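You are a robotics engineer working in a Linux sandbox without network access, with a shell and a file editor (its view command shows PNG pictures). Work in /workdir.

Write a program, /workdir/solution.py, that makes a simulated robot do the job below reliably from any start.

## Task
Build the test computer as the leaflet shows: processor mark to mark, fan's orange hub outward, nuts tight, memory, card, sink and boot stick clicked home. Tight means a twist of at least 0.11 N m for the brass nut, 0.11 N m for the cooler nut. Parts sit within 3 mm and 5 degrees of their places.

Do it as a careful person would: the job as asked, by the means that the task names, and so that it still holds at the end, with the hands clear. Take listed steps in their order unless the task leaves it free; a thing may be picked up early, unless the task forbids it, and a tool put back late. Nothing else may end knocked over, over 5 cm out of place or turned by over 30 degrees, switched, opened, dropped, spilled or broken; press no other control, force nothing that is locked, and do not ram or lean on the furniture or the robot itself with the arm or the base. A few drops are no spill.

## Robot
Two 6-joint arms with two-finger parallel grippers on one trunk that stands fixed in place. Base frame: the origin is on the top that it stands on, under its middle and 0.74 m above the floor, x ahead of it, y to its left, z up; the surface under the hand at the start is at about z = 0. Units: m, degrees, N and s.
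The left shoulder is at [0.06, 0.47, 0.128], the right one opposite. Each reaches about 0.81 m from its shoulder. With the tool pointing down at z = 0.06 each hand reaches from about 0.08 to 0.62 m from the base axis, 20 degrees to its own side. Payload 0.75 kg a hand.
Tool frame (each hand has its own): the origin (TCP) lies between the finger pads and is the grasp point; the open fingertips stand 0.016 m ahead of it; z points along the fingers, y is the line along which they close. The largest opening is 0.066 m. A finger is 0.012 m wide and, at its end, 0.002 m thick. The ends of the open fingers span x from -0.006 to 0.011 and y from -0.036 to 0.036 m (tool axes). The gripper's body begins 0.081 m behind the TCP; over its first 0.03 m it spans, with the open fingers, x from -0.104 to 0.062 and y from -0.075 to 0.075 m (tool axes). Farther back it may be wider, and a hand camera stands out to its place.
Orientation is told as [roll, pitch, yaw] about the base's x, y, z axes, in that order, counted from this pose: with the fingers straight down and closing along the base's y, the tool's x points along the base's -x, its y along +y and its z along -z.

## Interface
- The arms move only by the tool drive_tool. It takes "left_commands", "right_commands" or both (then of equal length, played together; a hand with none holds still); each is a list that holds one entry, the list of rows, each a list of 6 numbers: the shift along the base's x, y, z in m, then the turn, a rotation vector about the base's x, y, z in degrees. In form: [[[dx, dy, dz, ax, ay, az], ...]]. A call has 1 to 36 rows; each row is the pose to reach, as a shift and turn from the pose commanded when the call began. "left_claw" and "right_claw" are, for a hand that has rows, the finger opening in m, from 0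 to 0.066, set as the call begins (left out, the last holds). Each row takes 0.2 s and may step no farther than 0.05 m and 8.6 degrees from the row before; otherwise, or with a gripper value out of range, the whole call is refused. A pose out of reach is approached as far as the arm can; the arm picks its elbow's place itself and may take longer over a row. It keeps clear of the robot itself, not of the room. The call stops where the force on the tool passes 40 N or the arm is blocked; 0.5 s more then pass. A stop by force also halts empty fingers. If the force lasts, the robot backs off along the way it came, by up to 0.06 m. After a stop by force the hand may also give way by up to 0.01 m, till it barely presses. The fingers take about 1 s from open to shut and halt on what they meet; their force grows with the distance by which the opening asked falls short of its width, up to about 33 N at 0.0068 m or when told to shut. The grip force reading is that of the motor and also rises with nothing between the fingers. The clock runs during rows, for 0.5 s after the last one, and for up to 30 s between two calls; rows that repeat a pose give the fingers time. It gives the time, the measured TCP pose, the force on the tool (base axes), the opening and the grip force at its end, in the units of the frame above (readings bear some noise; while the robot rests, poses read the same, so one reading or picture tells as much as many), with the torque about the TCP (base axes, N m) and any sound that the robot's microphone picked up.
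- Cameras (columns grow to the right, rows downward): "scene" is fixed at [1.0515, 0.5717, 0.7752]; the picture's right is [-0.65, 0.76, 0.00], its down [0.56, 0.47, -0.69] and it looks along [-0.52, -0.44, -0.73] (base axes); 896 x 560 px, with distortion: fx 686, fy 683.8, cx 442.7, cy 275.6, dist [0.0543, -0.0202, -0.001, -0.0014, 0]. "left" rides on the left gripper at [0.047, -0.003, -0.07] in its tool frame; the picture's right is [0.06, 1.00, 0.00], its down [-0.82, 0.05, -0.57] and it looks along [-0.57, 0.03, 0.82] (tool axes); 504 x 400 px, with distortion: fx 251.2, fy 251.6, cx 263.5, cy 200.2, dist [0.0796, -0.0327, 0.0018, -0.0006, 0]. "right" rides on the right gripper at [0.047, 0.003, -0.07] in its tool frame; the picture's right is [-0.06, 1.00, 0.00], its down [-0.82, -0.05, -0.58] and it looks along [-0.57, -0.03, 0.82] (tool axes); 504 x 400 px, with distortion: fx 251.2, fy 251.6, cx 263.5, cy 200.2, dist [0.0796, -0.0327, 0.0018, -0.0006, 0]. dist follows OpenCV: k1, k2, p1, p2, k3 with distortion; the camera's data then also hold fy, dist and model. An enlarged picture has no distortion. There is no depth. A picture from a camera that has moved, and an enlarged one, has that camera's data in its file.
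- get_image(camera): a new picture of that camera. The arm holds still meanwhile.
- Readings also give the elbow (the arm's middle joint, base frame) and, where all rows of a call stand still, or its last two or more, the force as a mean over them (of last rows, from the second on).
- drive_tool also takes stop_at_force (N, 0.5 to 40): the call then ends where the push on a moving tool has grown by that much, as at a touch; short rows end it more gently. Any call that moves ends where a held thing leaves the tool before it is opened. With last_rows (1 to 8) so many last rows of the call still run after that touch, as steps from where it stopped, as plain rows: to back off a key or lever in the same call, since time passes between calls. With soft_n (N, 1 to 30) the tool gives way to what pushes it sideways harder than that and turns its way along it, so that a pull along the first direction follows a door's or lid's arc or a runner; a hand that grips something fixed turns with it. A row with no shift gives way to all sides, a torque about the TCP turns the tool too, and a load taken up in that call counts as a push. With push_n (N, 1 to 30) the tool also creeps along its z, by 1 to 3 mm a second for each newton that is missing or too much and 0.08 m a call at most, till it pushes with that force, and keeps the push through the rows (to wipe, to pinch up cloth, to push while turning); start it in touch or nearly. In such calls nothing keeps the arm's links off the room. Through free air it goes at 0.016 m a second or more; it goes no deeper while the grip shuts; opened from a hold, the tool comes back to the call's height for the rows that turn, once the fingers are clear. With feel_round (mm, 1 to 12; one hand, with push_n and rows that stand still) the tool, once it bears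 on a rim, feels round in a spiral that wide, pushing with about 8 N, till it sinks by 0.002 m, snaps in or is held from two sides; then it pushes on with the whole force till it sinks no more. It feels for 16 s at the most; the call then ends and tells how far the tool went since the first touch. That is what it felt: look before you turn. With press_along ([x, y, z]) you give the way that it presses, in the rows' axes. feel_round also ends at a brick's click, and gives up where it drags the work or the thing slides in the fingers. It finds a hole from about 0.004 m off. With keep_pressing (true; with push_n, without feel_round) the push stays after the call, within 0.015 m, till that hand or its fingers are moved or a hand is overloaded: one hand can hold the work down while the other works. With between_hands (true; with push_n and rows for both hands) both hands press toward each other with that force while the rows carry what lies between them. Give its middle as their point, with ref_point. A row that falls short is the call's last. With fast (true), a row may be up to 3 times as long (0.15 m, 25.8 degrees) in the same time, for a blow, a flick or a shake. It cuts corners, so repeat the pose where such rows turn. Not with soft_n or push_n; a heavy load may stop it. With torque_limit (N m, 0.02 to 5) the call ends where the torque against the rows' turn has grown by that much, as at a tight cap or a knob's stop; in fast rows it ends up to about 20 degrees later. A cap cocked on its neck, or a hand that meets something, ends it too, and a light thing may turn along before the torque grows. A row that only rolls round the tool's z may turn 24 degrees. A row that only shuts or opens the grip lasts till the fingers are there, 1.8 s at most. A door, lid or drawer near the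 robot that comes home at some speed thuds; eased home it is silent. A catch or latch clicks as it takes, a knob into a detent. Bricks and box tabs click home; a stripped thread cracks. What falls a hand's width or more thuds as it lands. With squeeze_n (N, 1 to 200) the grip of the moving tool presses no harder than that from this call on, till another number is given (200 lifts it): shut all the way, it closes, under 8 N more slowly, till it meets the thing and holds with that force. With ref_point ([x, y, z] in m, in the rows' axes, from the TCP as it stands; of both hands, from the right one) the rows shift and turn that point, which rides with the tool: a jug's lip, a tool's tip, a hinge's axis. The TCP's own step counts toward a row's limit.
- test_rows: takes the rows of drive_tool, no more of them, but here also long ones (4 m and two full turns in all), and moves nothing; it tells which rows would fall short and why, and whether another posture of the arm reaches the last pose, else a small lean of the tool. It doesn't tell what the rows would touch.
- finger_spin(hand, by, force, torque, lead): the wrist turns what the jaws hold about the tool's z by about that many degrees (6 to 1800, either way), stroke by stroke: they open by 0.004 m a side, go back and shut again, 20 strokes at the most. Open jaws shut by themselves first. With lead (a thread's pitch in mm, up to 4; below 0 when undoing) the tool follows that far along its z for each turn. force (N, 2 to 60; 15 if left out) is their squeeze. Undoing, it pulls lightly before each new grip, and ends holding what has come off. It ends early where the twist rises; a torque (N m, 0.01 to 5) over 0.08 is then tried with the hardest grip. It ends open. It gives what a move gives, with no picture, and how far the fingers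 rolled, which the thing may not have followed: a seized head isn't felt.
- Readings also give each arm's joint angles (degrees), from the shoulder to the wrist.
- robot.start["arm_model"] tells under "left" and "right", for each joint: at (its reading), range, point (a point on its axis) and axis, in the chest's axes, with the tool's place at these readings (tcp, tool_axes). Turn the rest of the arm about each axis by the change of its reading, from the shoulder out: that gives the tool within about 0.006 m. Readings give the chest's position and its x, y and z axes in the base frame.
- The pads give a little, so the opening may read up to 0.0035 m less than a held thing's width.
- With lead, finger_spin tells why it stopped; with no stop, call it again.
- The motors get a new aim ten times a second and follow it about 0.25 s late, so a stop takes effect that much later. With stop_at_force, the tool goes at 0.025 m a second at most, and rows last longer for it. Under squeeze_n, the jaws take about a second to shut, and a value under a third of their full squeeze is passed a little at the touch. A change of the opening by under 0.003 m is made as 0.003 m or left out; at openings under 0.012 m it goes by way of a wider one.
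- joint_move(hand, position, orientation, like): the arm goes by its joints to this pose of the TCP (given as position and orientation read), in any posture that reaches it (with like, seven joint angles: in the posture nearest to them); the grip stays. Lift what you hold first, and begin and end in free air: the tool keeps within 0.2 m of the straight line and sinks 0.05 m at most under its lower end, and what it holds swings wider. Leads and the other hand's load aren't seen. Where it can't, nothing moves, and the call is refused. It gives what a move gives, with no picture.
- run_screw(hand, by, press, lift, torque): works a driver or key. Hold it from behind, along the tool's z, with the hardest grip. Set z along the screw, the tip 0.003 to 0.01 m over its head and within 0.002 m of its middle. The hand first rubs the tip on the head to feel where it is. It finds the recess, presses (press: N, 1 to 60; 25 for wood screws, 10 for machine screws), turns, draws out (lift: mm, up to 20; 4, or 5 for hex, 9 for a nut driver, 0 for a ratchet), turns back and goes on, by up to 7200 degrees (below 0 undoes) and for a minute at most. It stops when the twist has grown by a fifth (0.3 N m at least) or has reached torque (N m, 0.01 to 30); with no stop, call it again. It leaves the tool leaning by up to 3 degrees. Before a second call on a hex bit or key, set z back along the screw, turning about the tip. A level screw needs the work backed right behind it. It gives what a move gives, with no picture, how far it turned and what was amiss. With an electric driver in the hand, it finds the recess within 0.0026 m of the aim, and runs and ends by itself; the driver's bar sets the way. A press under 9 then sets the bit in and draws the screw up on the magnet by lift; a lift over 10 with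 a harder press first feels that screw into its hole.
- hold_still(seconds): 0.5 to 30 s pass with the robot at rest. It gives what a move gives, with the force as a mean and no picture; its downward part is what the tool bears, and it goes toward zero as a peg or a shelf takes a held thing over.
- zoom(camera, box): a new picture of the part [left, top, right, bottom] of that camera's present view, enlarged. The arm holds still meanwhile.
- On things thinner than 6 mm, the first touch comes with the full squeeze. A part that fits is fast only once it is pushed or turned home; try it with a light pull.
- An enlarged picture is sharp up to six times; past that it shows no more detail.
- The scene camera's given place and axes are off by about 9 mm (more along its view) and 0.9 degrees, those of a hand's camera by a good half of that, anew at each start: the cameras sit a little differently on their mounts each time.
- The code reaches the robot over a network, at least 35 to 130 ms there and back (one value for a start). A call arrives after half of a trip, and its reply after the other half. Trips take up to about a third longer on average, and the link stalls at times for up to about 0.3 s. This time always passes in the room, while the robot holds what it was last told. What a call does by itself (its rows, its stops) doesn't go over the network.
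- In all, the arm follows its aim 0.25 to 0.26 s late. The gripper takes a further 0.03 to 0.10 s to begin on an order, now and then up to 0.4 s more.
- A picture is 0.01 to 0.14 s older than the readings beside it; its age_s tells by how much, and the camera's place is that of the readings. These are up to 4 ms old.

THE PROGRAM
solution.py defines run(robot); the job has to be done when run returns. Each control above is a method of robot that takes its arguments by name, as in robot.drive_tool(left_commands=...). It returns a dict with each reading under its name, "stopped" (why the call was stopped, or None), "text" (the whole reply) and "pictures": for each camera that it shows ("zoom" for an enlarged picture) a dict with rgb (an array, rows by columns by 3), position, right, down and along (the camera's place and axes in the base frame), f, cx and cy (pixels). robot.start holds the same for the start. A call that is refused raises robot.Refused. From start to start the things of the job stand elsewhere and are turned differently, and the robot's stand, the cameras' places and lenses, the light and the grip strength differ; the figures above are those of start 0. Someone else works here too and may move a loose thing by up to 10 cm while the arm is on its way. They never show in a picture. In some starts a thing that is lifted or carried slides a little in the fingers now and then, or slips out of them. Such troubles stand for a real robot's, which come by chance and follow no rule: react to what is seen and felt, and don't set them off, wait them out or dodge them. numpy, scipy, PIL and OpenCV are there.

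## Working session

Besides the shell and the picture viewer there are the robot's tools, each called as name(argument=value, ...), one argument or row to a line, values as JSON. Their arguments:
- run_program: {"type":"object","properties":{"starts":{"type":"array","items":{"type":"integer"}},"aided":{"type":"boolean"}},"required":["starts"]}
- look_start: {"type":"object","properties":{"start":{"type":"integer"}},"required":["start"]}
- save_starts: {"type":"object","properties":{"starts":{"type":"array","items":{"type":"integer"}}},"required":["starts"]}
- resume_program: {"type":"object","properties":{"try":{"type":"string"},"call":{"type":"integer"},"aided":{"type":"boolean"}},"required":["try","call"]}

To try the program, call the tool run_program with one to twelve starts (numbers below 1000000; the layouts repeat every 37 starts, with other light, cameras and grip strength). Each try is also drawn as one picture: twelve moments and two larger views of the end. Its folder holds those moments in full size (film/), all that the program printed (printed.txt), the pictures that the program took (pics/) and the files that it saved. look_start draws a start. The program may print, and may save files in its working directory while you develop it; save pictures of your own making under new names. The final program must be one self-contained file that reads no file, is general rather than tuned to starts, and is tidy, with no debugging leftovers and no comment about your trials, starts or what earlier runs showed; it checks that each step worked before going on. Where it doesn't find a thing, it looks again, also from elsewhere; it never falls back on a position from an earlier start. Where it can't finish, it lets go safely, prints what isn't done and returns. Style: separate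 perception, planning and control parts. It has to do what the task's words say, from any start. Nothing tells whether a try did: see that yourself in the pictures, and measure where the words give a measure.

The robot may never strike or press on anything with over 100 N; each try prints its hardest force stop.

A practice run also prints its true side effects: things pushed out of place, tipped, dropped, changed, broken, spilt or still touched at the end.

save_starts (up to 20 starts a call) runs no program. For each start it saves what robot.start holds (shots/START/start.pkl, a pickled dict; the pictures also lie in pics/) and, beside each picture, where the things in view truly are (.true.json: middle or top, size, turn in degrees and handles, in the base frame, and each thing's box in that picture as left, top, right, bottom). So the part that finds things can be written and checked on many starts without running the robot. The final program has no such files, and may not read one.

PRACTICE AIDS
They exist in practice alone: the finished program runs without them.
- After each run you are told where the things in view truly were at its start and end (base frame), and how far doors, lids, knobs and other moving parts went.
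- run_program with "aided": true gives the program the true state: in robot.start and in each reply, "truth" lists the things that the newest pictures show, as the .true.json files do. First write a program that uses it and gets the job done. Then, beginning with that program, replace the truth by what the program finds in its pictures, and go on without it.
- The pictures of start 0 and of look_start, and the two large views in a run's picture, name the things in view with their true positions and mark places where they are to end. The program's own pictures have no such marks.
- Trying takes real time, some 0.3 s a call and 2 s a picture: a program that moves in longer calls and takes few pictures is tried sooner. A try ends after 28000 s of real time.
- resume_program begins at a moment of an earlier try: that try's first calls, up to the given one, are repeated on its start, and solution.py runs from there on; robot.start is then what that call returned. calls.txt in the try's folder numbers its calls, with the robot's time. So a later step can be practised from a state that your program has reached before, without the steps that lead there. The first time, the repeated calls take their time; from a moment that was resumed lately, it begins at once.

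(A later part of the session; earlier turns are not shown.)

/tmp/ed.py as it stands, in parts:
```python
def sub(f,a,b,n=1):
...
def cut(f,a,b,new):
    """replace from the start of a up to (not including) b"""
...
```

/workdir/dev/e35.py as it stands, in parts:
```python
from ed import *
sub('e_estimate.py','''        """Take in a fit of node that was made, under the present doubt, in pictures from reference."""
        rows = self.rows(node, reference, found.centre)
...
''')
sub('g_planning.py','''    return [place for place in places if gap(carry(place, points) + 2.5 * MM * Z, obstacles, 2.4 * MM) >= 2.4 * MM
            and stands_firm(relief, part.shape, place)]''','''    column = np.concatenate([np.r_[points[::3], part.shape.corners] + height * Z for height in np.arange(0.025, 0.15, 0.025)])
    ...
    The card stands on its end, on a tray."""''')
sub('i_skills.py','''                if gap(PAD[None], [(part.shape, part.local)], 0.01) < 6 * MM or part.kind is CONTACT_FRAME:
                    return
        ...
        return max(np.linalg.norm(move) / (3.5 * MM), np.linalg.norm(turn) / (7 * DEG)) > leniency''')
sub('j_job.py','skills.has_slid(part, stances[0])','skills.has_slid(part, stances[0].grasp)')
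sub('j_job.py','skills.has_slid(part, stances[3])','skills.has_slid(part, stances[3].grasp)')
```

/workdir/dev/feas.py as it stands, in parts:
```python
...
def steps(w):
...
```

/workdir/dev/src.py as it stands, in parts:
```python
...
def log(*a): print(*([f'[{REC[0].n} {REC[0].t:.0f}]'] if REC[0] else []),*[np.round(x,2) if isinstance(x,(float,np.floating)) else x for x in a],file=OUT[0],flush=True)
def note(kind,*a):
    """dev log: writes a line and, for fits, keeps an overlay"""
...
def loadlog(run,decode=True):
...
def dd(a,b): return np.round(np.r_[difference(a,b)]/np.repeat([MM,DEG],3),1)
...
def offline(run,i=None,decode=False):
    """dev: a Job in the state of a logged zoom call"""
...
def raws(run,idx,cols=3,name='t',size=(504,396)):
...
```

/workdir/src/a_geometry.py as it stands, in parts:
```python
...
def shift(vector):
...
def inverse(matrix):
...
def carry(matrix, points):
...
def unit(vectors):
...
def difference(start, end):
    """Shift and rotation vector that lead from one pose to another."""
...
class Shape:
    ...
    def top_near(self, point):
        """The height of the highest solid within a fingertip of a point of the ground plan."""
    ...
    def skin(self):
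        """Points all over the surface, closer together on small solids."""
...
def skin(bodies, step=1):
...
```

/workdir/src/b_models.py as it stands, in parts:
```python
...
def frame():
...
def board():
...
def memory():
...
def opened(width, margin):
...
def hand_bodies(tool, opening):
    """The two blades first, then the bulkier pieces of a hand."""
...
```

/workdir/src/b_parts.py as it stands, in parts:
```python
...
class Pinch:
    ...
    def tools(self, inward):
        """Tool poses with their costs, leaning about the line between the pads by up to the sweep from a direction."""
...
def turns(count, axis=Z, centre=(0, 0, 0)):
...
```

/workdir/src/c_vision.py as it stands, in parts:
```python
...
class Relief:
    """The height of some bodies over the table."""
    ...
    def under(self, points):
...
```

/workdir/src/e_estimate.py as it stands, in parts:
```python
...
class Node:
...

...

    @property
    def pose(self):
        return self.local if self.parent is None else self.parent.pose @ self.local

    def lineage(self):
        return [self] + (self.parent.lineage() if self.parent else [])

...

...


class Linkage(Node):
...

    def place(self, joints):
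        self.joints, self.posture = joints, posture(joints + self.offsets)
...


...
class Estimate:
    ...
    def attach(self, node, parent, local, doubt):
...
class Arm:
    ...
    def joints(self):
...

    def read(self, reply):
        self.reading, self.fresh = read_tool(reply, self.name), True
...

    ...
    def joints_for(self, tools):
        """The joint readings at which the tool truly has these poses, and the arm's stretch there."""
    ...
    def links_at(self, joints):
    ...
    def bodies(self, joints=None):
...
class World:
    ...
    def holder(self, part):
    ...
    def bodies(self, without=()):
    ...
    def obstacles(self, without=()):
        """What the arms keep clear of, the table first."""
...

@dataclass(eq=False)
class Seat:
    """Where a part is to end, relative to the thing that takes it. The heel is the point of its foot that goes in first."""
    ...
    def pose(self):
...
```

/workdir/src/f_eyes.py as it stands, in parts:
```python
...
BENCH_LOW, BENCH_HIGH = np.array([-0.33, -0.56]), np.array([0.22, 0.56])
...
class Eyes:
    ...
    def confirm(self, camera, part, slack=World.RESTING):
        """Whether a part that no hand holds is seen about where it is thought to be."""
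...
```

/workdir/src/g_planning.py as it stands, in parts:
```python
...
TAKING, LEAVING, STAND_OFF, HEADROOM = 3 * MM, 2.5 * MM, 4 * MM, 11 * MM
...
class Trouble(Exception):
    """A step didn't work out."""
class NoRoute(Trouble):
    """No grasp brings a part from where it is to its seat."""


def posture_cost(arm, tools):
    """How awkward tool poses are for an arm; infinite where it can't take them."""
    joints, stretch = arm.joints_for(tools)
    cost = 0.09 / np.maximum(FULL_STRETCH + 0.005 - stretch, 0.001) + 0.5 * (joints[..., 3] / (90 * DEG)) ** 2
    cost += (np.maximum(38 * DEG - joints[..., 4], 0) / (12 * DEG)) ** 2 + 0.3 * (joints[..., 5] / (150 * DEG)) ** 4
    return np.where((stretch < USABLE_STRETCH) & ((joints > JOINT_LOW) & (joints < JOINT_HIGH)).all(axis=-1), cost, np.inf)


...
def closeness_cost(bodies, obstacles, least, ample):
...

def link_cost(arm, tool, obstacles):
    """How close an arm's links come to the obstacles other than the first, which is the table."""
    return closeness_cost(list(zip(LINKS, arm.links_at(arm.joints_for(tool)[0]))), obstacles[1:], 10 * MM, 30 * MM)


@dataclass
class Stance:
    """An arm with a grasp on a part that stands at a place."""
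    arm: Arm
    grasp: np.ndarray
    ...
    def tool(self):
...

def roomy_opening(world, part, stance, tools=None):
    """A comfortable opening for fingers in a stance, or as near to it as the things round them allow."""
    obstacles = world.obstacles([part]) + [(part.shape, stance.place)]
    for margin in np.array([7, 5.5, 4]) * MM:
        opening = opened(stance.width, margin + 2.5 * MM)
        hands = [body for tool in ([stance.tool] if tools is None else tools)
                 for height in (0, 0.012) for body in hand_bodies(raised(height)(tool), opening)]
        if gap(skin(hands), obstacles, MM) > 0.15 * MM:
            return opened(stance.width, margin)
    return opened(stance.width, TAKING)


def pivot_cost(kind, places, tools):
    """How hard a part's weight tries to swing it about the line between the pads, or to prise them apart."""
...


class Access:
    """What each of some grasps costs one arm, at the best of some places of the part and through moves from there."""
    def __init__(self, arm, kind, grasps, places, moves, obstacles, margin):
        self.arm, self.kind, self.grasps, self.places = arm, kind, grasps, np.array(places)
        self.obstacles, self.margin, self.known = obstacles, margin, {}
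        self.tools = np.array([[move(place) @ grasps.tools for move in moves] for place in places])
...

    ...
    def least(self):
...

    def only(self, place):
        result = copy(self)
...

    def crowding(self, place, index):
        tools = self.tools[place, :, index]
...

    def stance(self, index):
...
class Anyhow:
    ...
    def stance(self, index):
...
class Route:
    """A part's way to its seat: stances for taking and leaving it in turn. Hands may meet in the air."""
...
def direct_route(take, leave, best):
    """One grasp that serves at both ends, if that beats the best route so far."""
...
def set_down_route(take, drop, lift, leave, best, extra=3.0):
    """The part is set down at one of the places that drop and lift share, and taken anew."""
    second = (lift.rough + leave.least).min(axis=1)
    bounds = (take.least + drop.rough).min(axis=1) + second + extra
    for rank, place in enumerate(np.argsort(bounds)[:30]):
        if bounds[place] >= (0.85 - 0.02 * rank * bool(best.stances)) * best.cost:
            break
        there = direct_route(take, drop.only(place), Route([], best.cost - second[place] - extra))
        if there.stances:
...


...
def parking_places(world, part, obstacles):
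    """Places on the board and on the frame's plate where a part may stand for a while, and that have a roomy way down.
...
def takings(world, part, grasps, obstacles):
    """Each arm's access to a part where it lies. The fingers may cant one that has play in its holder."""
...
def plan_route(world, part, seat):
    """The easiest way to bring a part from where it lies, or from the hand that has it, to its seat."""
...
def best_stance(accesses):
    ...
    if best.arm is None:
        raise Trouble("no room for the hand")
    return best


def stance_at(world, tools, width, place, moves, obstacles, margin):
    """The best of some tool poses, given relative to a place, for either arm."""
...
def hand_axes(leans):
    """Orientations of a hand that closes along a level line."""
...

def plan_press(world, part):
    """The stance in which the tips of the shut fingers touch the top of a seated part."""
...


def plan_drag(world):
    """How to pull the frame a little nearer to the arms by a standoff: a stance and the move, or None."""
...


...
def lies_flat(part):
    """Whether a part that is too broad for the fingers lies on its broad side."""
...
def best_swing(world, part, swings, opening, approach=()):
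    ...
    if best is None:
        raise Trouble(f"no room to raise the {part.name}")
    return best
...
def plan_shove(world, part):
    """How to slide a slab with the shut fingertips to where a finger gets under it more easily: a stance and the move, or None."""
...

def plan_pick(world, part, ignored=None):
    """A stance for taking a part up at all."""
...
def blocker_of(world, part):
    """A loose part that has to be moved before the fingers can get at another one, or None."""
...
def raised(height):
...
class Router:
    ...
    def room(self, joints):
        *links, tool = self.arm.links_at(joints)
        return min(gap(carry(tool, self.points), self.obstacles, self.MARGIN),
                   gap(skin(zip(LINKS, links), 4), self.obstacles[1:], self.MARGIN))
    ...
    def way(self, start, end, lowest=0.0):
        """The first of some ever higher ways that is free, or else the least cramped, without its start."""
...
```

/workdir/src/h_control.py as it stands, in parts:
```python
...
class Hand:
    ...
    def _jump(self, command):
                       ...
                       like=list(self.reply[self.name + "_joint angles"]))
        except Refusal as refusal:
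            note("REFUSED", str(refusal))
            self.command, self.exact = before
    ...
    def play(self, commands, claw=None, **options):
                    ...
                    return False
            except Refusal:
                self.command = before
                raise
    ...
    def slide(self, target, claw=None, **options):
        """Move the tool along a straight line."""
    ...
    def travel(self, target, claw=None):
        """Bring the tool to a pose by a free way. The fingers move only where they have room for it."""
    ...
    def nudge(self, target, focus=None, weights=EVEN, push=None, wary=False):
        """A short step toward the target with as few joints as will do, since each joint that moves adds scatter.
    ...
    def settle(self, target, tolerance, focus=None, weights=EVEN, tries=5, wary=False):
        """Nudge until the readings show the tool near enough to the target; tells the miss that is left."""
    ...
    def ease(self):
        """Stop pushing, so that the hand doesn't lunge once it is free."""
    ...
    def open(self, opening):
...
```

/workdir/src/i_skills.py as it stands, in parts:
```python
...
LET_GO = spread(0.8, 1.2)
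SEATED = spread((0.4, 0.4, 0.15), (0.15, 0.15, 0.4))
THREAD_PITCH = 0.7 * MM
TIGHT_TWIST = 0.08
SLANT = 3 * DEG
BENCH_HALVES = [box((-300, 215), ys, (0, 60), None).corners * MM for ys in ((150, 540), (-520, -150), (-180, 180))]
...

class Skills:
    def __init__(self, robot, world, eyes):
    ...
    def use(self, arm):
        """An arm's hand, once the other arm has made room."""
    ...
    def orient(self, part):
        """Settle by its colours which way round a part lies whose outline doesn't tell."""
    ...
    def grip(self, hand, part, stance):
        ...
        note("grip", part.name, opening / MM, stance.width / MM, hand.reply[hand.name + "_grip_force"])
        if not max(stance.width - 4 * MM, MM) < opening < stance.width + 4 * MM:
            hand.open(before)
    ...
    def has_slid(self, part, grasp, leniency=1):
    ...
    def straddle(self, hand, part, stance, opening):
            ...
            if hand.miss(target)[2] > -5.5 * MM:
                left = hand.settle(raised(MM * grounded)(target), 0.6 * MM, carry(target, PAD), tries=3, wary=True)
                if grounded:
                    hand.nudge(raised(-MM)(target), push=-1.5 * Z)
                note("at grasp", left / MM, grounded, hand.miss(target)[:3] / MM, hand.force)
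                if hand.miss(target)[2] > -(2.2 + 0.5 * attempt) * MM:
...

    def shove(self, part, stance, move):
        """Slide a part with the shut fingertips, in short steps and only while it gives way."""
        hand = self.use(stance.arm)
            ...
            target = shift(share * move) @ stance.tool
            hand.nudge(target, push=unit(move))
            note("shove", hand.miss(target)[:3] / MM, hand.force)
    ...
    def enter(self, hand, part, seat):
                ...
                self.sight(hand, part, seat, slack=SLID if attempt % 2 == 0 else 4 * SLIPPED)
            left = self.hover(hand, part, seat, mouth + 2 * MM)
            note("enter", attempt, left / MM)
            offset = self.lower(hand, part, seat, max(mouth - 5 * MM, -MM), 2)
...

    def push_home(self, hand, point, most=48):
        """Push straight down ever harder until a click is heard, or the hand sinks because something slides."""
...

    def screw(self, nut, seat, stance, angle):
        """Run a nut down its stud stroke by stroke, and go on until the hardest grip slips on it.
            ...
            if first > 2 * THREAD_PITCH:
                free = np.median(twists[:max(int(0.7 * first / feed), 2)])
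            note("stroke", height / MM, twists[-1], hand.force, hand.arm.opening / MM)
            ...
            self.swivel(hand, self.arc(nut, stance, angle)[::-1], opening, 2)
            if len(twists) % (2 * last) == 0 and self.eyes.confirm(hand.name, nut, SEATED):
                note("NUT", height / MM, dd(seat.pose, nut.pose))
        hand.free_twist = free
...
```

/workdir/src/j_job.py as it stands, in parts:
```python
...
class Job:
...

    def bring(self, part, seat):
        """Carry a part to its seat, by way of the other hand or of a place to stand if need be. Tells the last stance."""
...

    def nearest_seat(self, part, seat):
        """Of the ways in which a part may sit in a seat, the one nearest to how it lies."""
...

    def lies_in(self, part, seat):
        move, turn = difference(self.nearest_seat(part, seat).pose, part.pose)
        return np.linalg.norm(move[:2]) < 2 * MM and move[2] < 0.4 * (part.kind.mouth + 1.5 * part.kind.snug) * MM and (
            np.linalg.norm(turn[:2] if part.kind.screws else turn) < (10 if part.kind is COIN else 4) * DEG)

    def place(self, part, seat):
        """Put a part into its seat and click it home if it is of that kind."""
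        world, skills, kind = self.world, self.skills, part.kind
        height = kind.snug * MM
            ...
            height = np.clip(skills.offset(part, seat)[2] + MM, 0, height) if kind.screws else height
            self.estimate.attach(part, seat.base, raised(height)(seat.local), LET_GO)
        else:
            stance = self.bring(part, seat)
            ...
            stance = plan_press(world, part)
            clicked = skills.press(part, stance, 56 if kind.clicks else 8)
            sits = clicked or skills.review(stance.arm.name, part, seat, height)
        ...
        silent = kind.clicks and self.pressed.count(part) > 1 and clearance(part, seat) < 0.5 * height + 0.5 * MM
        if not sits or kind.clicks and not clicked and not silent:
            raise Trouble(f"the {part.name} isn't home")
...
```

```bash
cd /workdir; cat src/f_eyes.py
```

```text
# ======================================================================================
# Perception: taking pictures and finding the things in them
# ======================================================================================

JOSTLED = spread((0.5, 0.5, 0.05), (0.02, 0.02, 0.2))
SHOVED = spread((45, 45, 0.05), (0.02, 0.02, 8))
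ASTRAY = spread((3, 3, 2), (4, 4, 6))
TUMBLED = spread((4, 4, 4), (9, 9, 10))
TILTS = np.array([0 * X] + [rot(Z * turn * DEG) @ X * tilt * DEG for tilt in (8, 18, 30, 45) for turn in range(0, 360, 45)])
BENCH_LOW, BENCH_HIGH = np.array([-0.33, -0.56]), np.array([0.22, 0.56])


def first_look(robot):
    """The readings and the pictures once the arms have come to rest."""
    readings = robot.hold_still(seconds=2)
    return {**readings, "pictures": {name: robot.get_image(camera=name)["pictures"][name] for name in ("scene", *SIDES)}}


class Eyes:
    """Takes pictures and lets them correct the estimate."""

    def __init__(self, robot, world, start):
        self.robot, self.world, self.estimate = robot, world, world.estimate
        cameras = {"scene": world.scene, **{name: arm.camera for name, arm in world.arms.items()}}
        self.plain = {name: View(start["pictures"][name], camera) for name, camera in cameras.items()}

    def view(self, name, points=None, closest=6.0):
        """A picture from the scene camera or a hand's, enlarged on some points if they are given."""
        plain = self.plain[name]
        size, middle = plain.size, plain.size / 2
        if points is not None:
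            plain.pose = plain.camera.pose
            pixels = plain.project(points)[0]
            size = plain.size * np.clip(1.1 * (np.ptp(pixels, axis=0) / plain.size).max(), 1 / closest, 1)
            middle = np.clip((pixels.min(axis=0) + pixels.max(axis=0)) / 2, size / 2, plain.size - size / 2)
        box = np.round(np.r_[middle - size / 2, middle + size / 2]).astype(int).tolist()
        for _ in range(3):
            picture = self.robot.zoom(camera=name, box=box)["pictures"]["zoom"]
            crept = 0 if name == "scene" else self.world.arms[name].read_camera(picture)
            note("crept", crept / MM) if crept > 0.6 * MM else None
            if crept < 1.2 * MM:
                break
        return View(picture, plain.camera)

    def close_up(self, name, shape, places, margin=0.025):
        corners = np.concatenate([carry(place, shape.corners) for place in places])
        return self.view(name, np.concatenate([corners + margin * way for way in (X, -X, Y, -Y)]))

    def occluders(self, view, things):
        bodies = self.world.bodies(things) + [(PLINTH, arm.shoulder.pose) for arm in self.world.arms.values()]
        for arm in self.world.arms.values():
            own = view.camera is arm.camera
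            bodies += hand_bodies(arm.tool.pose, arm.opening)[:4] if own else arm.bodies()
        return bodies

    def match(self, view, root, things, effort=1):
        view.pose = view.camera.pose
        trace = tracer(view, [thing.body for thing in things], self.occluders(view, things))
        points = trace(at(), 8, 100).points
        centre = points.mean(axis=0) if len(points) else root.pose[:3, 3]
        return fit(view, trace, centre, self.estimate.doubt(root, view.camera, centre), effort)

    def measure(self, view, root, things=None, slack=None, effort=1, least=0.45):
        """Fit things that hang together with root, which may have moved by slack. Tells whether they were seen."""
        things = self.world.family(root) if things is None else things
        if slack is not None:
            self.estimate.loosen(root, slack)
        found = self.match(view, root, things, effort)
        seen = found.count >= 25 and found.support >= least and found.surprise < 7
        note("measure", view, root, things, found, seen)
        if seen:
            self.estimate.update(root, view.camera, found)
        elif slack is not None:
            self.estimate.loosen(root, -slack)
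        view.pose = view.camera.pose
        return seen

    def measure_fingers(self, view, arm, effort=1):
        """Learn where the camera sits on the hand from the fingers in its picture."""
        view.pose, centre = arm.camera.pose, arm.tool.pose[:3, 3]
        found = fit(view, finger_tracer(view, arm.tool.pose, arm.opening), centre,
                    self.estimate.doubt(arm.tool, arm.camera, centre), effort)
        note("fingers", view, arm.tool, [], found, found.support > 0.6)
        if found.support > 0.6:
            found.information /= 4
            self.estimate.update(arm.tool, arm.camera, found)
        return found.support > 0.6

    def fixtures(self, without=()):
        """The trays and what stands untouched in their holders."""
        world = self.world
        return [world.table] + [thing for thing in world.things[2:]
                                if thing.known and thing.parent is world.table and thing not in without and not thing.moved]

    def bearings(self, view, base, part):
        """Fit what is round a part's place on a base. Tells whether that was seen."""
        world = self.world
        if base is world.table:
            return self.measure(view, base, self.fixtures([part]))
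        on_frame = [thing for thing in world.family(world.frame) if thing is not part]
        on_board = [thing for thing in on_frame if world.board in thing.lineage()]
        seen = bool(on_board) and self.measure(view, world.board, on_board, least=0.36)
        if base is world.frame:
            self.estimate.loosen(world.board, JOSTLED * bool(on_board))
            seen |= self.measure(view, base, [thing for thing in on_frame if thing not in on_board])
        return seen

    def inspect(self, camera, part, base, slack=None, places=(), effort=1, least=0.45):
        """One picture of a part, of other places for it and of what is round them. Tells what of it was seen."""
        view = self.close_up(camera, part.shape, (part.pose, *places), 0.025 if effort < 5 else 0.06)
        placed = base is not None and self.bearings(view, base, part)
        return placed, self.measure(view, part, slack=slack, effort=effort, least=least)

    def find_frame(self):
        """Find the frame anew in the scene camera's view, even if it has been moved."""
        frame = self.world.frame
        view = self.close_up("scene", frame.shape, [frame.pose], 0.06)
        return any(self.measure(view, frame, slack=slack, effort=effort, least=0.5) for slack, effort in ((16 * JOSTLED, 3), (SHOVED, 12)))

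    def confirm(self, camera, part, slack=World.RESTING):
        """Whether a part that no hand holds is seen about where it is thought to be."""
        self.estimate.loosen(self.world.frame, JOSTLED)
        return self.inspect(camera, part, part.parent, slack)[1] or self.inspect(camera, part, part.parent, ASTRAY, effort=3)[1]

    def guesses(self, clues, part, near, reach, fallen):
        """Poses that a view suggests for a part within reach of a point. Fallen parts may lie any way."""
        kind, spacing = part.kind, np.clip(part.kind.size / 3.5, 3.5 * MM, 12 * MM)
        spots = np.array(list(product(*map(np.arange, BENCH_LOW, BENCH_HIGH, [spacing] * 2))))
        spots = spots[np.linalg.norm(spots - near[:2], axis=1) < reach]
        attitudes = [axes for axes in kind.attitudes if fallen or not kind.stands or axes[2, 2] > 0.99]
        relief = Relief(self.world.bodies([part]), BENCH_LOW, BENCH_HIGH)
        if kind.stands and not fallen:
            spots = spots[relief.under(spots) < (TRAY_RIM + 1) * MM]
        found = likely_places(clues, relief, part.shape, attitudes, TILTS if fallen else TILTS[:1], spots, 10 if fallen else 8)
        across, up = 0.7 * spacing / MM, max(0.5 * spacing / MM, 2.5) if fallen else 1
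        doubt = spread((across, across, up), (8, 8, 10) if fallen else (1, 1, 10))
        haunts = part.haunts + [place for last in part.haunts[-1:] for place in landings(relief, part.shape, last)]
        return found + [place for place in haunts if np.linalg.norm(place[:2, 3] - near[:2]) < reach + kind.size], doubt

    def spot(self, camera, view, parts, near, reach, fallen=False, ruled_out=()):
        """Look in a view for parts whose places aren't known, but not at points that have been ruled out."""
        if not parts:
            return
        clues = Clues(view, self.occluders(view, []))
        for other in self.world.parts:
            if other.known and any(other.kind.size == part.kind.size for part in parts):
                clues.explain(other.body)
        for part in parts:
            last = part.pose
            guesses, doubt = self.guesses(clues, part, near, reach, fallen)
            guesses = [place for place in guesses if all(
                np.linalg.norm(carry(place, part.kind.middle) - point) > 0.012 for point in ruled_out)]
            if self.pick_out(camera, clues, part, guesses, doubt):
                part.known, part.moved = True, part.moved or np.abs(part.pose - last)[:3, 3].max() > 3 * MM
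                clues.explain(part.body)
            else:
                part.local = last

    def sight_of(self, camera, part):
        """A picture of where a part seems to lie, with the camera's place put right by the things round it."""
        view = self.close_up(camera, part.shape, [part.pose], 0.045)
        self.measure(view, self.world.table, self.fixtures([part]))
        self.measure(view, self.world.frame, slack=JOSTLED)
        return Clues(view, self.occluders(view, [part]))

    def locate(self, part, sights):
        """Settle from several pictures how a part lies. Tells whether they bear it out."""
        def merit(found):
            """A nut looks much the same either way up, but only one way lets it rest on the ground."""
            points = carry(found.place, part.shape.skin * [0.8, 0.8, 1])
            afloat = abs((points[:, 2] - relief.under(points)).min())
            return found.merit + part.kind.screws * (0.03 * found.place[2, 2] - 0.06 * np.clip(afloat / MM - 1, 0, 2))

        guesses, doubt = [part.pose], TUMBLED + spread(40 * part.kind.size, 0)
        relief = Relief(self.world.bodies([part]), BENCH_LOW, BENCH_HIGH)
        for sight in sights[:2]:
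            guesses += self.guesses(sight, part, part.middle, 0.015 + 0.3 * part.kind.size, True)[0][:6]
        best = max((fit_in_all(sights, part.shape, place, doubt) for place in guesses),
                   key=lambda found: found.merit + 0.03 * found.place[2, 2])
        flips = [turn_about(axis * np.pi, part.kind.middle) for axis in (X, Y, Z) if part.kind.size > 0.04]
        flips += [NUT_FLIP] * part.kind.screws
        best = max([best] + [fit_in_all(sights, part.shape, best.place @ flip, doubt) for flip in flips],
                   key=lambda found: merit(found) - 0.01 * (found is not best))
        place = part.kind.righted(best.place)
        note("locate", part.name, len(guesses), best.support, best.colours, best.witnesses, dd(at(), place))
        self.estimate.attach(part, self.world.table, place, restated(best.doubt + spread(0.7, 0.5), place[:3, :3].T, part.kind.middle))
        miscoloured = best.colours < -0.7 and (best.support < 0.7 or part.kind.screws)
        return best.support + 0.06 * np.clip(best.colours, 0, 1) > 0.52 and not miscoloured and best.witnesses >= 2

    def pick_out(self, camera, clues, part, guesses, doubt):
        """Fit a part at each guessed pose, and try the best fits in a picture of their own."""
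        def put(place, share):
            self.estimate.attach(part, self.world.table, place, restated(doubt * share, place[:3, :3].T, part.kind.middle))

        fits, rivals = [], {other.shape for other in self.world.parts if other.kind.size == part.kind.size}
        for guess in guesses:
            put(guess, 1)
            found = self.match(clues.view, part, [part], 4 if part.kind.size > 0.1 else 2)
            place = found.change @ guess
            colours = {shape: clues.score(shape, place[:3, :3], place[None, :3, 3], 0.2)[0] for shape in rivals}
            note("guess", part.name, np.round(place[:3, 3] / MM), found.support, found.count, colours[part.shape], max(colours.values())) if found.support > 0.45 else None
            coloured = max(colours, key=colours.get) is part.shape and colours[part.shape] > (0.5 if found.count < 150 else -1)
            coloured |= found.count >= 150 and found.support > 0.7 and len(rivals) == 1
            in_view = clues.view.inside(clues.view.project(carry(place, part.shape.corners))[0]).mean() > 0.7
            if found.count >= 10 and found.support > 0.52 and coloured and in_view:
                fits.append((found.support + 0.1 * colours[part.shape], place))
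        for _, place in sorted(fits, key=lambda entry: -entry[0])[:3]:
            put(place, 0.2)
            if self.measure(self.close_up(camera, part.shape, [place], 0.015), part, [part], effort=2, least=0.52):
                return True
        return False

    def tell_apart(self, camera, part):
        """Turn a part into that one of its look-alike poses whose colours suit a picture. Tells whether the picture settles it."""
        view = self.close_up(camera, part.shape, [part.pose], 0.03)
        self.measure(view, part, slack=World.RESTING)
        scores, count = Clues(view, self.occluders(view, [part])).contest(part.shape, [part.pose @ turn for turn in part.kind.twins])
        second, best = np.sort(scores)[-2:]
        note("twins", part.name, camera, scores, count)
        settled = best - second > max(1.2 * count / len(scores), 160)
        if settled and scores.argmax():
            self.estimate.attach(part, part.parent, part.local @ part.kind.twins[scores.argmax()], 4 * World.RESTING)
        return settled
```

```bash
cd /workdir; cat > /tmp/a.py <<'E'
from src import *
import time
L,J,w=offline('026_start999',90)
seat=J.steps[1].seat
nut=w.brass_nuts[0]; ob=w.obstacles([nut]); kind=nut.kind
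l,r=w.arms['left'],w.arms['right']
leave=Access(r,kind,kind.grasps,[seat.pose@t for t in kind.alike],[raised(0),raised(.0172)],ob,LEAVING)
P=parking_places(w,nut,ob)
take=takings(w,nut,kind.grasps,ob)[0]
drop=Access(l,kind,kind.grasps,P,[raised(0)],ob,LEAVING); lift=Access(r,kind,kind.grasps,P,[raised(0)],ob,TAKING)
second=(lift.rough+leave.least).min(axis=1); b=(take.least+drop.rough).min(axis=1)+second+3
print(np.sort(b)[:5],flush=True)
pl=b.argmin(); t=time.time()
there=direct_route(take,drop.only(pl),Route([],15)); print('there',there.cost,len(there.stances),time.time()-t,flush=True)
on=direct_route(lift.only(pl),leave,Route([],15)); print('on',on.cost,len(on.stances),time.time()-t,flush=True)
i=(take.least+drop.rough[pl]).argmin(); print(take.stance(i).cost,drop.only(pl).stance(i).cost)
i=(leave.least+lift.rough[pl]).argmin(); print(leave.stance(i).cost,lift.only(pl).stance(i).cost)
T=lift.tools[pl,0,i]; print([(t.name,round(gap(skin(hand_bodies(T,.022)),[t.body],.05)/MM,1)) for t in w.things if t.known and t is not nut][:4], dd(at(),P[pl]),dd(w.frame.pose,w.board.pose))
E
timeout 40 ./py /tmp/a.py 2>&1
```

```text
[9.21 9.23 9.27 9.43 9.44]
there 15 0 1.6687984466552734
on 5.415958466186435 2 2.825631618499756
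inf inf
3.066095363734272 3.151262942735877
[('trays', np.float64(28.1)), ('leaflet', np.float64(19.4)), ('frame', np.float64(7.3)), ('main board', np.float64(2.5))] [-86.1 -36.3  25.6  -0.1  -0.    2.6] [  1.3 -42.4  25.7  -0.    0.   -0. ]
```

```bash
cd /workdir; cat > dev/e36.py <<'E'
from ed import *
G,I,J='g_planning.py','i_skills.py','j_job.py'
sub(G,'''    """No grasp brings a part from where it is to its seat."""
''','''    """No grasp brings a part from where it is to its seat."""


class NoRoom(Trouble):
    """No hand gets at a thing."""
''')
sub(G,'''+ 0.3 * (joints[..., 5] / (150 * DEG)) ** 4
''','''+ 0.3 * (joints[..., 5] / (150 * DEG)) ** 4
    cost += (np.maximum(joints[..., 2] - 145 * DEG, 0) / (7 * DEG)) ** 2
''')
cut(G,'def link_cost(','@dataclass\nclass Stance','''def link_cost(arm, tool, obstacles):
    """How close an arm's links come to the obstacles other than the first, which is the table, and its hand to its plinth."""
    cost = closeness_cost(list(zip(LINKS, arm.links_at(arm.joints_for(tool)[0]))), obstacles[1:], 10 * MM, 30 * MM)
    if np.linalg.norm(tool[:3, 3] - arm.shoulder.pose[:3, 3]) < 0.35:
        cost += closeness_cost(hand_bodies(tool, WIDEST), [arm.plinth], 20 * MM, 35 * MM)
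    return cost


''')
sub('e_estimate.py','''    def read(self, reply):''','''    @property
    def plinth(self):
        return PLINTH, self.shoulder.pose

    def read(self, reply):''')
sub('f_eyes.py','[(PLINTH, arm.shoulder.pose) for arm','[arm.plinth for arm')
sub(G,'gap(carry(tool, self.points), self.obstacles, self.MARGIN)','gap(carry(tool, self.points), self.obstacles + [self.arm.plinth], self.MARGIN)')
cut(G,'def roomy_opening(','def pivot_cost','''def roomy_opening(world, part, stance, tools=None):
    """A comfortable opening for fingers in a stance, or as near to it as they get without reaching over something else."""
    def is_free(margin):
        hands = [body for tool in ([stance.tool] if tools is None else tools) for height in (0, 0.012)
                 for body in hand_bodies(raised(height)(tool), opened(stance.width, margin + 2.5 * MM))]
        return gap(skin(hands), obstacles, MM) > 0.15 * MM

    obstacles = world.obstacles([part]) + [(part.shape, stance.place)]
    return opened(stance.width, max(takewhile(is_free, np.array([4, 5.5, 7]) * MM), default=TAKING))


''')
cut(G,'    def only(self, place):','    def crowding','''    def only(self, place, turns=(at(),)):
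        """The access at one of the places, where the part may stand in some turns."""
        places = [self.places[place] @ turn for turn in turns]
        return Access(self.arm, self.kind, self.grasps, places, self.moves, self.obstacles, self.margin)

''')
sub(G,'self.obstacles, self.margin, self.known = obstacles, margin, {}','self.moves, self.obstacles, self.margin, self.known = moves, obstacles, margin, {}')
sub(G,'''    second = (lift.rough + leave.least).min(axis=1)
    bounds = (take.least + drop.rough).min(axis=1) + second + extra
''','''    first, second = (take.least + drop.rough).min(axis=1), (lift.rough + leave.least).min(axis=1)
    bounds = np.minimum(first, take.least.min() + 8 if take.kind.screws else np.inf) + second + extra
''')
sub(G,'direct_route(take, drop.only(place), Route','direct_route(take, drop.only(place, take.kind.alike), Route')
sub(G,'raise Trouble("no room for the hand")','raise NoRoom("no room for the hand")')
sub(G,'raise Trouble(f"no room to raise the','raise NoRoom(f"no room to raise the')
cut(G,'def plan_press(','def plan_drag','''def touching(point, leans):
    """Poses of a shut hand whose fingertips touch a point from above."""
    return [pose(axes, point - (TIP @ axes.T)[(TIP @ axes[2]).argmin()]) for axes in hand_axes(leans)]


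def plan_press(world, part):
    """The stance in which the tips of the shut fingers touch the top of a seated part."""
    crown = np.r_[np.array(part.kind.crown) * MM, 0]
    crown[2] = part.shape.top_near(crown[:2])
    tools = touching(crown, np.arange(-45, 46, 10))
    return stance_at(world, tools, 0, part.pose, [raised(-2 * MM), raised(0.02)], world.obstacles([part]), 0)


''')
sub(G,'def plan_pick(','''def plan_coax(world, part):
    """How to draw a part by its top out of a nook that has no room for the fingers: a stance and the move."""
    def hemmed(move):
        return np.clip(relief.under(surround + move) - points[:, 2].min(), 0, 0.05).mean() + 0.02 * np.linalg.norm(move)

    def slides(way, distance):
        return gap(points + distance * way + 3 * MM * Z, obstacles, MM) > snug - MM

    obstacles, relief = world.obstacles([part]), Relief(world.bodies([part]), BENCH_LOW, BENCH_HIGH)
    points, ways = carry(part.pose, part.shape.skin[::3]), [rot(Z * turn * DEG) @ X for turn in range(0, 360, 15)]
    surround = part.middle + np.array([way * (part.kind.size + extra) for way in ways for extra in (5 * MM, 0.02)])
    snug = min(gap(points + 3 * MM * Z, obstacles, MM), 0)
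    crown = points[(points[:, 2] - 0.7 * np.linalg.norm((points - part.middle)[:, :2], axis=1)).argmax()]
    moves = [way * distance for way in ways for distance in takewhile(partial(slides, way), np.arange(8, 60, 8) * MM)]
    for move in sorted((move for move in moves if hemmed(move) < hemmed(0 * X) - 1.5 * MM), key=hemmed)[:12]:
        with suppress(NoRoom):
            return stance_at(world, touching(crown, np.arange(-45, 46, 15)), 0, at(),
                             [raised(0), partial(np.dot, shift(move))], obstacles, 0), move
    raise NoRoom(f"no hand gets at the {part.name}")


def plan_pick(''')

sub(I,'''        if not max(stance.width - 4 * MM, MM) < opening < stance.width + 4 * MM:''','''        if not max(stance.width - 4 * MM, MM) < opening < stance.width + (1.2 if part.kind.screws else 4) * MM:''')
sub(I,'''    def shove(self, part, stance, move):
        """Slide a part with the shut fingertips, in short steps and only while it gives way."""''','''    def shove(self, part, stance, move, press=0.0):
        """Slide a part with the shut fingertips, which may press on its top, in short steps and only while it gives way."""''')
sub(I,'''            hand.nudge(target, push=unit(move))''','''            hand.nudge(raised(-0.2 * MM * press)(target), push=unit(move) - press * Z)''')
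sub(I,'''                left = hand.settle(raised(MM * grounded)''','''                hand.settle(raised(MM * grounded)''')
sub(I,'note("at grasp", left / MM, grounded','note("at grasp", grounded')
sub(I,'''            left = self.hover(hand, part, seat, mouth + 2 * MM)
            note("enter", attempt, left / MM)''','''            self.hover(hand, part, seat, mouth + 2 * MM)
            note("enter", attempt)''')
sub(I,'''            if len(twists) % (2 * last) == 0 and self.eyes.confirm(hand.name, nut, SEATED):
''','''            if len(twists) % (2 * last) == 0:
                self.eyes.confirm(hand.name, nut, SEATED)
''')
sub(I,'free = np.median(twists[:max(int(0.7 * first / feed), 2)])','free = min(np.median(twists[:max(int(0.7 * first / feed), 2)]), MOST_FREE_TWIST)')
sub(I,'TIGHT_TWIST = 0.08\n','TIGHT_TWIST, MOST_FREE_TWIST = 0.08, 0.14\nSWAY = 2.4 * MM\n')
sub(I,'class Skills:','''def lean_of(part, seat):
    """How far the top of a memory stick stands to one side of its slot, if that is far enough to matter."""
    across = seat.pose[:3, 1]
    lean = (carry(part.pose, Z * part.shape.high[2]) - seat.pose[:3, 3]) @ across
    return across * lean * (part.kind is MEMORY and abs(lean) > SWAY)


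class Skills:''')
cut(I,'    def push_home(','    def screw(','''    def push_home(self, hand, point, most=48, sway=np.inf):
        """Push straight down ever harder until a click is heard, or the hand sinks or sways because something gives way."""
        start = hand.tool
        for force in range(8, most + 1, 4):
            miss = hand.miss(start)
            if hand.heard_click or miss[2] > 7 * MM or np.linalg.norm(miss[:2]) > sway:
                break
            hand.nudge(raised(-miss[2] - MM)(start), point, push=-Z * force)
            note("push", force, dd(start, hand.tool), hand.force)
        return hand.heard_click

    def press(self, part, seat, stance, most):
        """Press on a part with the tips of the shut fingers, and draw it upright with them whenever it leans.
        Tells whether it clicked."""
        hand = self.use(stance.arm)
        hand.travel(raised(14 * MM)(stance.tool), 0)
        self.eyes.confirm(hand.name, part)
        target = part.pose @ stance.grasp
        hand.settle(raised(2.5 * MM)(target), 0.6 * MM)
        hand.heard = ""
        hand.nudge(raised(-MM)(target), push=-3 * Z)
        upright = shift(-lean_of(part, seat)) @ hand.tool
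        for sway in (SWAY, SWAY, 2 * SWAY) if part.kind is MEMORY else (np.inf,):
            for _ in range(5):
                miss = hand.miss(upright)[:3] * [1, 1, 0]
                if np.linalg.norm(miss) > 1.2 * MM:
                    hand.nudge(raised(-MM)(upright), push=unit(miss) - 5 * Z)
                    note("right up", hand.miss(upright)[:3] / MM, hand.force)
            if self.push_home(hand, carry(hand.tool, PAD), most, sway) or np.linalg.norm(hand.miss(upright)[:2]) < 1.2 * MM:
                break
        clicked = hand.heard_click
        hand.ease()
        hand.slide(raised(0.025)(hand.tool))
        return clicked

''')
sub('h_control.py','''        except Refusal as refusal:
            note("REFUSED", str(refusal))''','''        except Refusal:
            note("REFUSED")''')

cut(J,'    def bring(','    def nearest_seat','''    def advance(self, part, seat):
        """Get a part one leg nearer to its seat. Tells the stance for setting it in once a hand holds it right for that."""
        world, skills = self.world, self.skills
        if not world.holder(part) and lies_flat(part):
            shove = part.kind is not CARD and plan_shove(world, part)
            if shove:
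                note("SHOVE", shove[0].cost, shove[1] / MM)
                skills.shove(part, *shove)
                return None
            skills.raise_flat(part)
        try:
            route = plan_route(world, part, seat)
        except NoRoute:
            if world.holder(part):
                skills.put_aside(part)
                raise
            blocker = blocker_of(world, part)
            if blocker:
                self.clear_away(blocker, part)
            else:
                skills.take(part, plan_pick(world, part))
            return None
        note("ROUTE", part.name, [(s.arm.name[0], round(s.cost), round(np.degrees(np.arccos(-s.tool[2, 2]))) if s.place is not None else 0) for s in route.stances], route.in_air)
        stances = route.stances
        if not world.holder(part):
            skills.take(part, stances[0])
            if skills.has_slid(part, stances[0].grasp):
                return None
        if len(stances) == 2:
            return stances[1]
        if not route.in_air:
            skills.park(part, stances[1])
            return None
        skills.pass_over(part, stances[1], stances[2])
        return stances[3] if len(stances) == 4 and not skills.has_slid(part, stances[3].grasp) else None

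    def bring(self, part, seat):
        """Carry a part to its seat, by way of the other hand or of a place to stand if need be. Tells the last stance."""
        for _ in range(10):
            self.orient(part)
            try:
                stance = self.advance(part, seat)
                if stance:
                    return stance
            except NoRoom:
                if self.world.holder(part):
                    raise
                note("COAX", part.name)
                self.skills.shove(part, *plan_coax(self.world, part), press=5)
        raise Trouble(f"the {part.name} doesn't get nearer to its place")

''')
cut(J,'    def lies_in(','    def place(','''    def lies_in(self, part, seat):
        """Whether a part lies in its seat, though perhaps not yet home. A memory stick may lean in its slot."""
        kind, (move, turn) = part.kind, difference(self.nearest_seat(part, seat).pose, part.pose)
        turn = turn * ((1, 1, 0) if kind.screws else (0.3, 1, 1) if kind is MEMORY else 0.4 if kind is COIN else 1)
        return (np.linalg.norm(move[:2]) < (2.8 if kind is MEMORY else 2) * MM and np.linalg.norm(turn) < 4 * DEG
                and move[2] < 0.4 * (kind.mouth + 1.5 * kind.snug) * MM)

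''')
sub(J,'''            self.estimate.attach(part, seat.base, raised(height)(seat.local), LET_GO)
''','''            local = inverse(seat.base.pose) @ part.pose if kind is MEMORY else raised(height)(seat.local)
            self.estimate.attach(part, seat.base, local, LET_GO)
''')
sub(J,'skills.press(part, stance, 56','skills.press(part, seat, stance, 56')
sub(J,'''        if not sits or kind.clicks and not clicked and not silent:''','''        if not sits or kind.clicks and not clicked and (not silent or lean_of(part, seat).any()):''')
E
./py dev/e36.py && cat > /tmp/a.py <<'E'
from src import *
import time
L,J,w=offline('026_start999',90)
seat=J.steps[1].seat; t=time.time()
r=plan_route(w,w.brass_nuts[0],seat); print('999',[(s.arm.name,round(s.cost,1)) for s in r.stances],r.in_air,time.time()-t,flush=True)
L,J,w=offline('026_start1001',662); t=time.time()
r=plan_route(w,w.fan,J.steps[10].seat); print('1001',[(s.arm.name,round(s.cost,1)) for s in r.stances],r.in_air,np.degrees(r.stances[0].arm.joints_for(r.stances[0].tool)[0]),time.time()-t,flush=True)
L,J,w=offline(L,1138); 
for n in w.brass_nuts:
    if n.parent is w.table: print('nut',dd(at(),n.pose),[round(L[i][2]['left_opening']*1e3,1) for i in(1130,1134,1140) if 'left_opening' in L[i][2]]); s=plan_pick(w,n); print(s.tool[:3,1],roomy_opening(w,n,s))
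E
cat > /tmp/c.py <<'E'
from src import *
import time,re
def lastlocate(run,name):
    ls=[l for l in open(f'/workdir/runs/{run}/log.txt') if ' locate '+name in l]
    return [int(l.split()[0][1:]) for l in ls]
for run,get,name in(('026_start1006',lambda w:w.processor,'processor'),('026_start1012',lambda w:w.fan,'fan')):
    i=lastlocate(run,name)[-1]
    L,J,w=offline(run,i+1); p=get(w); t=time.time(); p.known=True
    print(run,i,dd(at(),p.pose),dd(w.frame.pose,p.pose)[:3],flush=True)
    try:
        s,m=plan_coax(w,p); print(s.arm.name,s.cost,m/MM,s.tool[:3,2],time.time()-t,flush=True)
        if name=='processor': p.local=shift(m)@p.local; print('pick',plan_pick(w,p).cost,time.time()-t,flush=True)
    except Trouble as e: print(e,time.time()-t,flush=True)
L,J,w=offline('026_start1003',1070); p=w.memory[1]; seat=J.steps[12].seat
print(dd(seat.pose,p.pose),J.lies_in(p,seat),lean_of(p,seat)/MM,flush=True); print(plan_press(w,p).cost)
E
timeout 70 ./py /tmp/a.py > /tmp/a.out 2>&1 & timeout 70 ./py /tmp/c.py > /tmp/c.out 2>&1; wait; cat /tmp/a.out /tmp/c.out
```

```text
999 [('left', np.float64(1.3)), ('left', np.float64(5.7)), ('right', np.float64(4.6)), ('right', np.float64(3.0))] False 31.4019193649292
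1001 [('left', np.float64(10.1)), ('left', np.float64(11.9)), ('right', np.float64(4.8)), ('right', np.float64(3.3))] False [-47.62 -16.39 135.02   4.27  54.69 -26.77] 7.491573333740234
nut [183.7 287.2   3.7  -4.1   0.2   1.6] [29.4, 29.4]
[-0.03  1.   -0.07] 0.029699999999999997
026_start1006 533 [ -27.6  107.6   16.7 -162.5  -77.    -0.8] [ 2.7 91.8 16.2]
left 9.564166788323032 [-22.63  22.63   0.  ] [-0.13 -0.22 -0.97] 2.230767011642456
pick 10.960233761599383 2.333986520767212
026_start1012 1027 [-163.1    4.6   21.1   46.1   46.7   81.7] [-131.4   -9.2   21.1]
right 6.375673025475239 [ 48.5 -28.    0. ] [ 0.26  0.   -0.97] 0.7810134887695312
[-0.1 -0.1  0.9 -9.3  0.5 -0.2] True [-0.07  6.38  0.  ]
1.4576940360489727
```

```bash
cd /workdir; sed -n 1,40p src/a_geometry.py; cat dev/dry.py | head -70; cat dev/lib.py | head -20
```

```text
from contextlib import suppress
from copy import copy
from dataclasses import dataclass, field, replace
from functools import cache, cached_property, partial
from itertools import groupby, product, takewhile

import cv2
import numpy as np
from scipy.spatial import ConvexHull
from scipy.spatial.transform import Rotation

# ======================================================================================
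# Geometry
# ======================================================================================

MM = 0.001
DEG = np.pi / 180
X, Y, Z = np.eye(3)
DOWN = np.diag([-1.0, 1.0, -1.0])


def rot(vector):
    return cv2.Rodrigues(np.asarray(vector, float))[0]


def rotvec(matrix):
    return Rotation.from_matrix(matrix[:3, :3]).as_rotvec()


def pose(rotation=None, position=(0, 0, 0)):
    result = np.eye(4)
    if rotation is not None:
        result[:3, :3] = rotation
    result[:3, 3] = position
    return result


def at(x=0.0, y=0.0, z=0.0, yaw=0.0):
    """A pose given in millimetres and degrees."""
    return pose(rot(Z * yaw * DEG), np.array([x, y, z]) * MM)
"""kinematic dry run of the whole job: perfect arms, no pictures"""
import src,resource
from src import *
def dry(n,upto=18,quiet=True,prep=None,first=0):
    S=start(n)
    class R: start=S
    J=Job(R,S); w=J.world; sk=J.skills
    T=json.load(open(f'/workdir/shots/{n%37}/pics/000_scene.true.json'))['things']; F=next(t for t in T if t['name']=='test frame')
    w.stand.local=inverse(at(F['centre'][0]*1e3,F['centre'][1]*1e3,0,F['yaw']-90))
    from_truth(w,n)
    for p in w.parts:
        if p.local[2,3]==0 and abs(p.local[0,3]-.06)<1e-6:
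            p.local=next(at(x,y,4) for x,y in[(145,222),(145,259),(145,296),(145,333),(145,370),(90,300),(110,420)] if all(np.linalg.norm(q.local[:2,3]-np.array([x,y])*MM)>.025 for q in w.parts if q is not p))
        p.known=True
    def search(s,p,r): raise Missing('search')
    Skills.search=search
    msgs=[]
    def note_(kind,*a):
        if kind in('ROUTE','travel','STROKE','TROUBLE','SWING'): msgs.append((kind,)+a)
    src.note=note_
    def put(h,j,claw=None):
        h.arm.linkage.place(np.array(j))
        if claw is not None: h.arm.opening=claw if claw>0 else getattr(h,'want',0)
        return True
    Hand.follow=lambda h,wp,claw=None,**k: put(h,wp[-1],claw)
    Hand.nudge=lambda h,t,*a,**k: put(h,h.arm.joints_for(t)[0])
    Hand.play=lambda h,c,claw=None,**k: put(h,h.arm.joints,claw)
    Hand._jump=lambda h,c: True
    Hand.haul=lambda h,t: h.nudge(t)
    Hand.heard_click=True
    if not hasattr(Skills,'grip0'): Skills.grip0=Skills.grip
    def grip(s,hand,part,stance): hand.want=stance.width; Skills.grip0(s,hand,part,stance); hand.want=0
    Skills.grip=grip
    def swivel(s,hand,tools,claw,before,after=0): put(hand,hand.arm.joints_for(tools)[0][-1],claw or .0157); hand.reply={**hand.reply,hand.name+'_torque':[0,0,.15*after]}
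    Skills.swivel=swivel
    Skills.examine=lambda s,p:True
    E=J.eyes; E.inspect=lambda *a,**k:(True,True); E.confirm=E.measure=E.tell_apart=E.find_frame=E.view=lambda *a,**k:True
    for a in w.arms.values(): sk.rest(a)
    d=plan_drag(w)
    if d: sk.drag_frame(*d)
    out=[]
    for i,step in enumerate(J.steps[:upto]):
        if i<first:
            p=next(p for p in step.parts if p not in J.seated); p.parent,p.local=step.seat.base,step.seat.local; J.seated[p]=step.seat; continue
        if prep and i==first: prep(J)
        t=time.process_time(); msgs.clear()
        try: J.carry_out(step)
        except Trouble as e: msgs.append(('FAIL',str(e)))
        r='+'.join(''.join(f'{a}{c}' for a,c,_ in m[2])+('a' if m[3] else '') for m in msgs if m[0]=='ROUTE')
        tr=[round(m[3]) for m in msgs if m[0]=='travel' and m[3]>2]
        out.append(f'{i}:{r} {time.process_time()-t:.0f}s'+(f' T{tr}' if tr else '')+''.join(f' !!{m[1]}' for m in msgs if m[0] in('TROUBLE','FAIL'))[:150])
    return J,out
if __name__=='__main__':
    for n in map(int,sys.argv[1:]):
        J,out=dry(n); print(n,' | '.join(out),'RSS',resource.getrusage(0).ru_maxrss//1024,flush=True)
import json, pickle, numpy as np, cv2
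from PIL import Image
from scipy.spatial.transform import Rotation as Rot
def load_pic(path):
    d=json.load(open(path+'.json')); d['rgb']=np.array(Image.open(path+'.png').convert('RGB')); return d
class Cam:
    def __init__(s,p):
        s.rgb=p.get('rgb'); s.f=p['f']; s.fy=p.get('fy',p['f']); s.cx=p['cx']; s.cy=p['cy']
        s.dist=np.array(p.get('dist',[0]*5),float)
        R=np.array([p['right'],p['down'],p['along']],float).T
        u,_,vt=np.linalg.svd(R); s.R=u@vt; s.p=np.array(p['position'],float)
        s.K=np.array([[s.f,0,s.cx],[0,s.fy,s.cy],[0,0,1]])
    def proj(s,P):
        Q=(np.asarray(P,float).reshape(-1,3)-s.p)@s.R
        return cv2.projectPoints(Q,np.zeros(3),np.zeros(3),s.K,s.dist)[0].reshape(-1,2)
    def ray(s,uv):
        n=cv2.undistortPoints(np.asarray(uv,float).reshape(-1,1,2),s.K,s.dist).reshape(-1,2)
        return np.c_[n,np.ones(len(n))]@s.R.T
    def back(s,uv,z):
        d=s.ray(uv); return s.p+d*((z-s.p[2])/d[:,2])[:,None]
```

```bash
cd /workdir; grep SURVEY runs/026_start1001/log.txt | sed 's/  */ /g; s/array//g' | cut -c1-600; awk '/===== 14/{f=1} f' runs/026_start1001/log.txt | head -24 | sed 's/  */ /g' | cut -c1-140; cat > /tmp/a.py <<'E'
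from src import *
L=loadlog('026_start1001',False)
idx=[i for i in range(1126,1147) if L[i][0]=='zoom']; print(idx); raws(L,idx[:4],4,'t',(400,314))
T=json.load(open('/workdir/shots/2/pics/000_scene.true.json'))['things']; F=next(t for t in T if t['name']=='test frame')
lay=inverse(at(F['centre'][0]*1e3,F['centre'][1]*1e3,0,F['yaw']-90))
for t in T:
    if 'nut' in t['name']: print(t['name'],carry(lay,np.array(t['centre']))/MM,t['foot_top_z'])
E
./py /tmp/a.py
```

```text
[37 57] SURVEY [('brass nut', ([146. , 294.9, 4.2, 0.1, 0.1, 3.9])), ('brass nut', ([146.1, 257.6, 3.8, 0.1, 0. , 1.2])), ('brass nut', ([179.3, 290. , 7.6, 0.1, 0.2, 0.6])), ('cooler nut', ([146.6, 331.6, 3.3, -0. , 0. , 0.1])), ('cooler nut', ([188.7, 355.4, -0.1, -0. , 0.2, -3.7])), ('chipset sink', ([110.7, 300.8, 4.5, -0.4, -0.4, 2.8])), ('fan', ([-190.3, 260.4, 0.1, -0. , -0.3, -20.3]))]
[1126 2085] ===== 14 brass nut on the post
[1126 2085] ROUTE brass nut [('l', 2, 7), ('l', 1, 7)] False
[1129 2093] #486 left trays: ok s=0.94 n=166 z=0.5 [ 0.3 -0. -0.2] [-0. -0. -0.]
[1129 2093] #487 left brass nut: NO s=0.29 n=155 z=3.0 [ 1.9 -1.1 -0.5] [0. 0.2 0.4]
[1130 2093] #488 left trays: ok s=0.94 n=167 z=1.1 [-0.1 0. -0.2] [ 0. 0. -0.]
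[1130 2093] #489 left brass nut: ok s=0.72 n=148 z=2.9 [ 4.8 -2.4 -4.2] [-4.1 -0. 1. ]
[1136 2099] at grasp 3.01 False [-0.78 0.43 -2.89] [10.01 -2.32 -1.75]
[1136 2099] BLOCKED [-0.78 0.43 -2.89] [10.01 -2.32 -1.75]
[1138 2100] #490 left trays: ok s=0.83 n=252 z=1.1 [-0.4 0. -0.5] [0. 0.1 0. ]
[1138 2100] #491 left brass nut: ok s=0.77 n=152 z=0.9 [ 0.4 -0.1 -0.3] [ 0.1 -0.1 0.2]
[1141 2103] at grasp 0.57 False [ 0.05 -0.25 -0.08] [ 3.89 -0.41 1.02]
[1142 2104] grip brass nut 18.3 15.7 33.1
[1144 2105] crept 0.69
[1144 2105] #492 left brass nut: ok s=0.52 n=159 z=3.7 [1.6 0. 0.1] [-0.2 1.3 0. ]
[1144 2105] taken [ 0.84 0.4 -7.9 ] 18.9 [ 0.5 -1.3 -0.9 -1.3 0.4 -0.2]
[1145 2109] TEXT heard: thud
brass nut on the post: it slipped out of the left hand
[1145 2109] TROUBLE Dropped('it slipped out of the left hand') 
[1146 2109] #493 scene frame: ok s=0.68 n=376 z=1.4 [-1.3 0.5 0. ] [-0. -0. 1.]
[1148 2113] #494 scene trays: NO s=0.24 n=616 z=0.1 [0. 0. 0.] [-0. 0. 0.]
[1148 2113] guess brass nut [ 4. 137. 24.] 0.64 10 2.25 2.25
[1148 2113] guess brass nut [ 19. 130. 59.] 0.52 23 2.37 2.37
[1148 2113] guess brass nut [ 17. 134. 52.] 0.66 19 2.06 2.06
[1148 2113] guess brass nut [ 4. 145. 20.] 0.55 8 1.75 1.75
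[1129, 1130, 1138, 1144, 1146]
brass nut [184. 289.   7.] [0.0, 0.013]
brass nut [145. 259.  11.] [0.004, 0.017]
cooler nut [145. 333.  11.] [0.004, 0.017]
cooler nut [187. 357.   7.] [0.0, 0.013]
```

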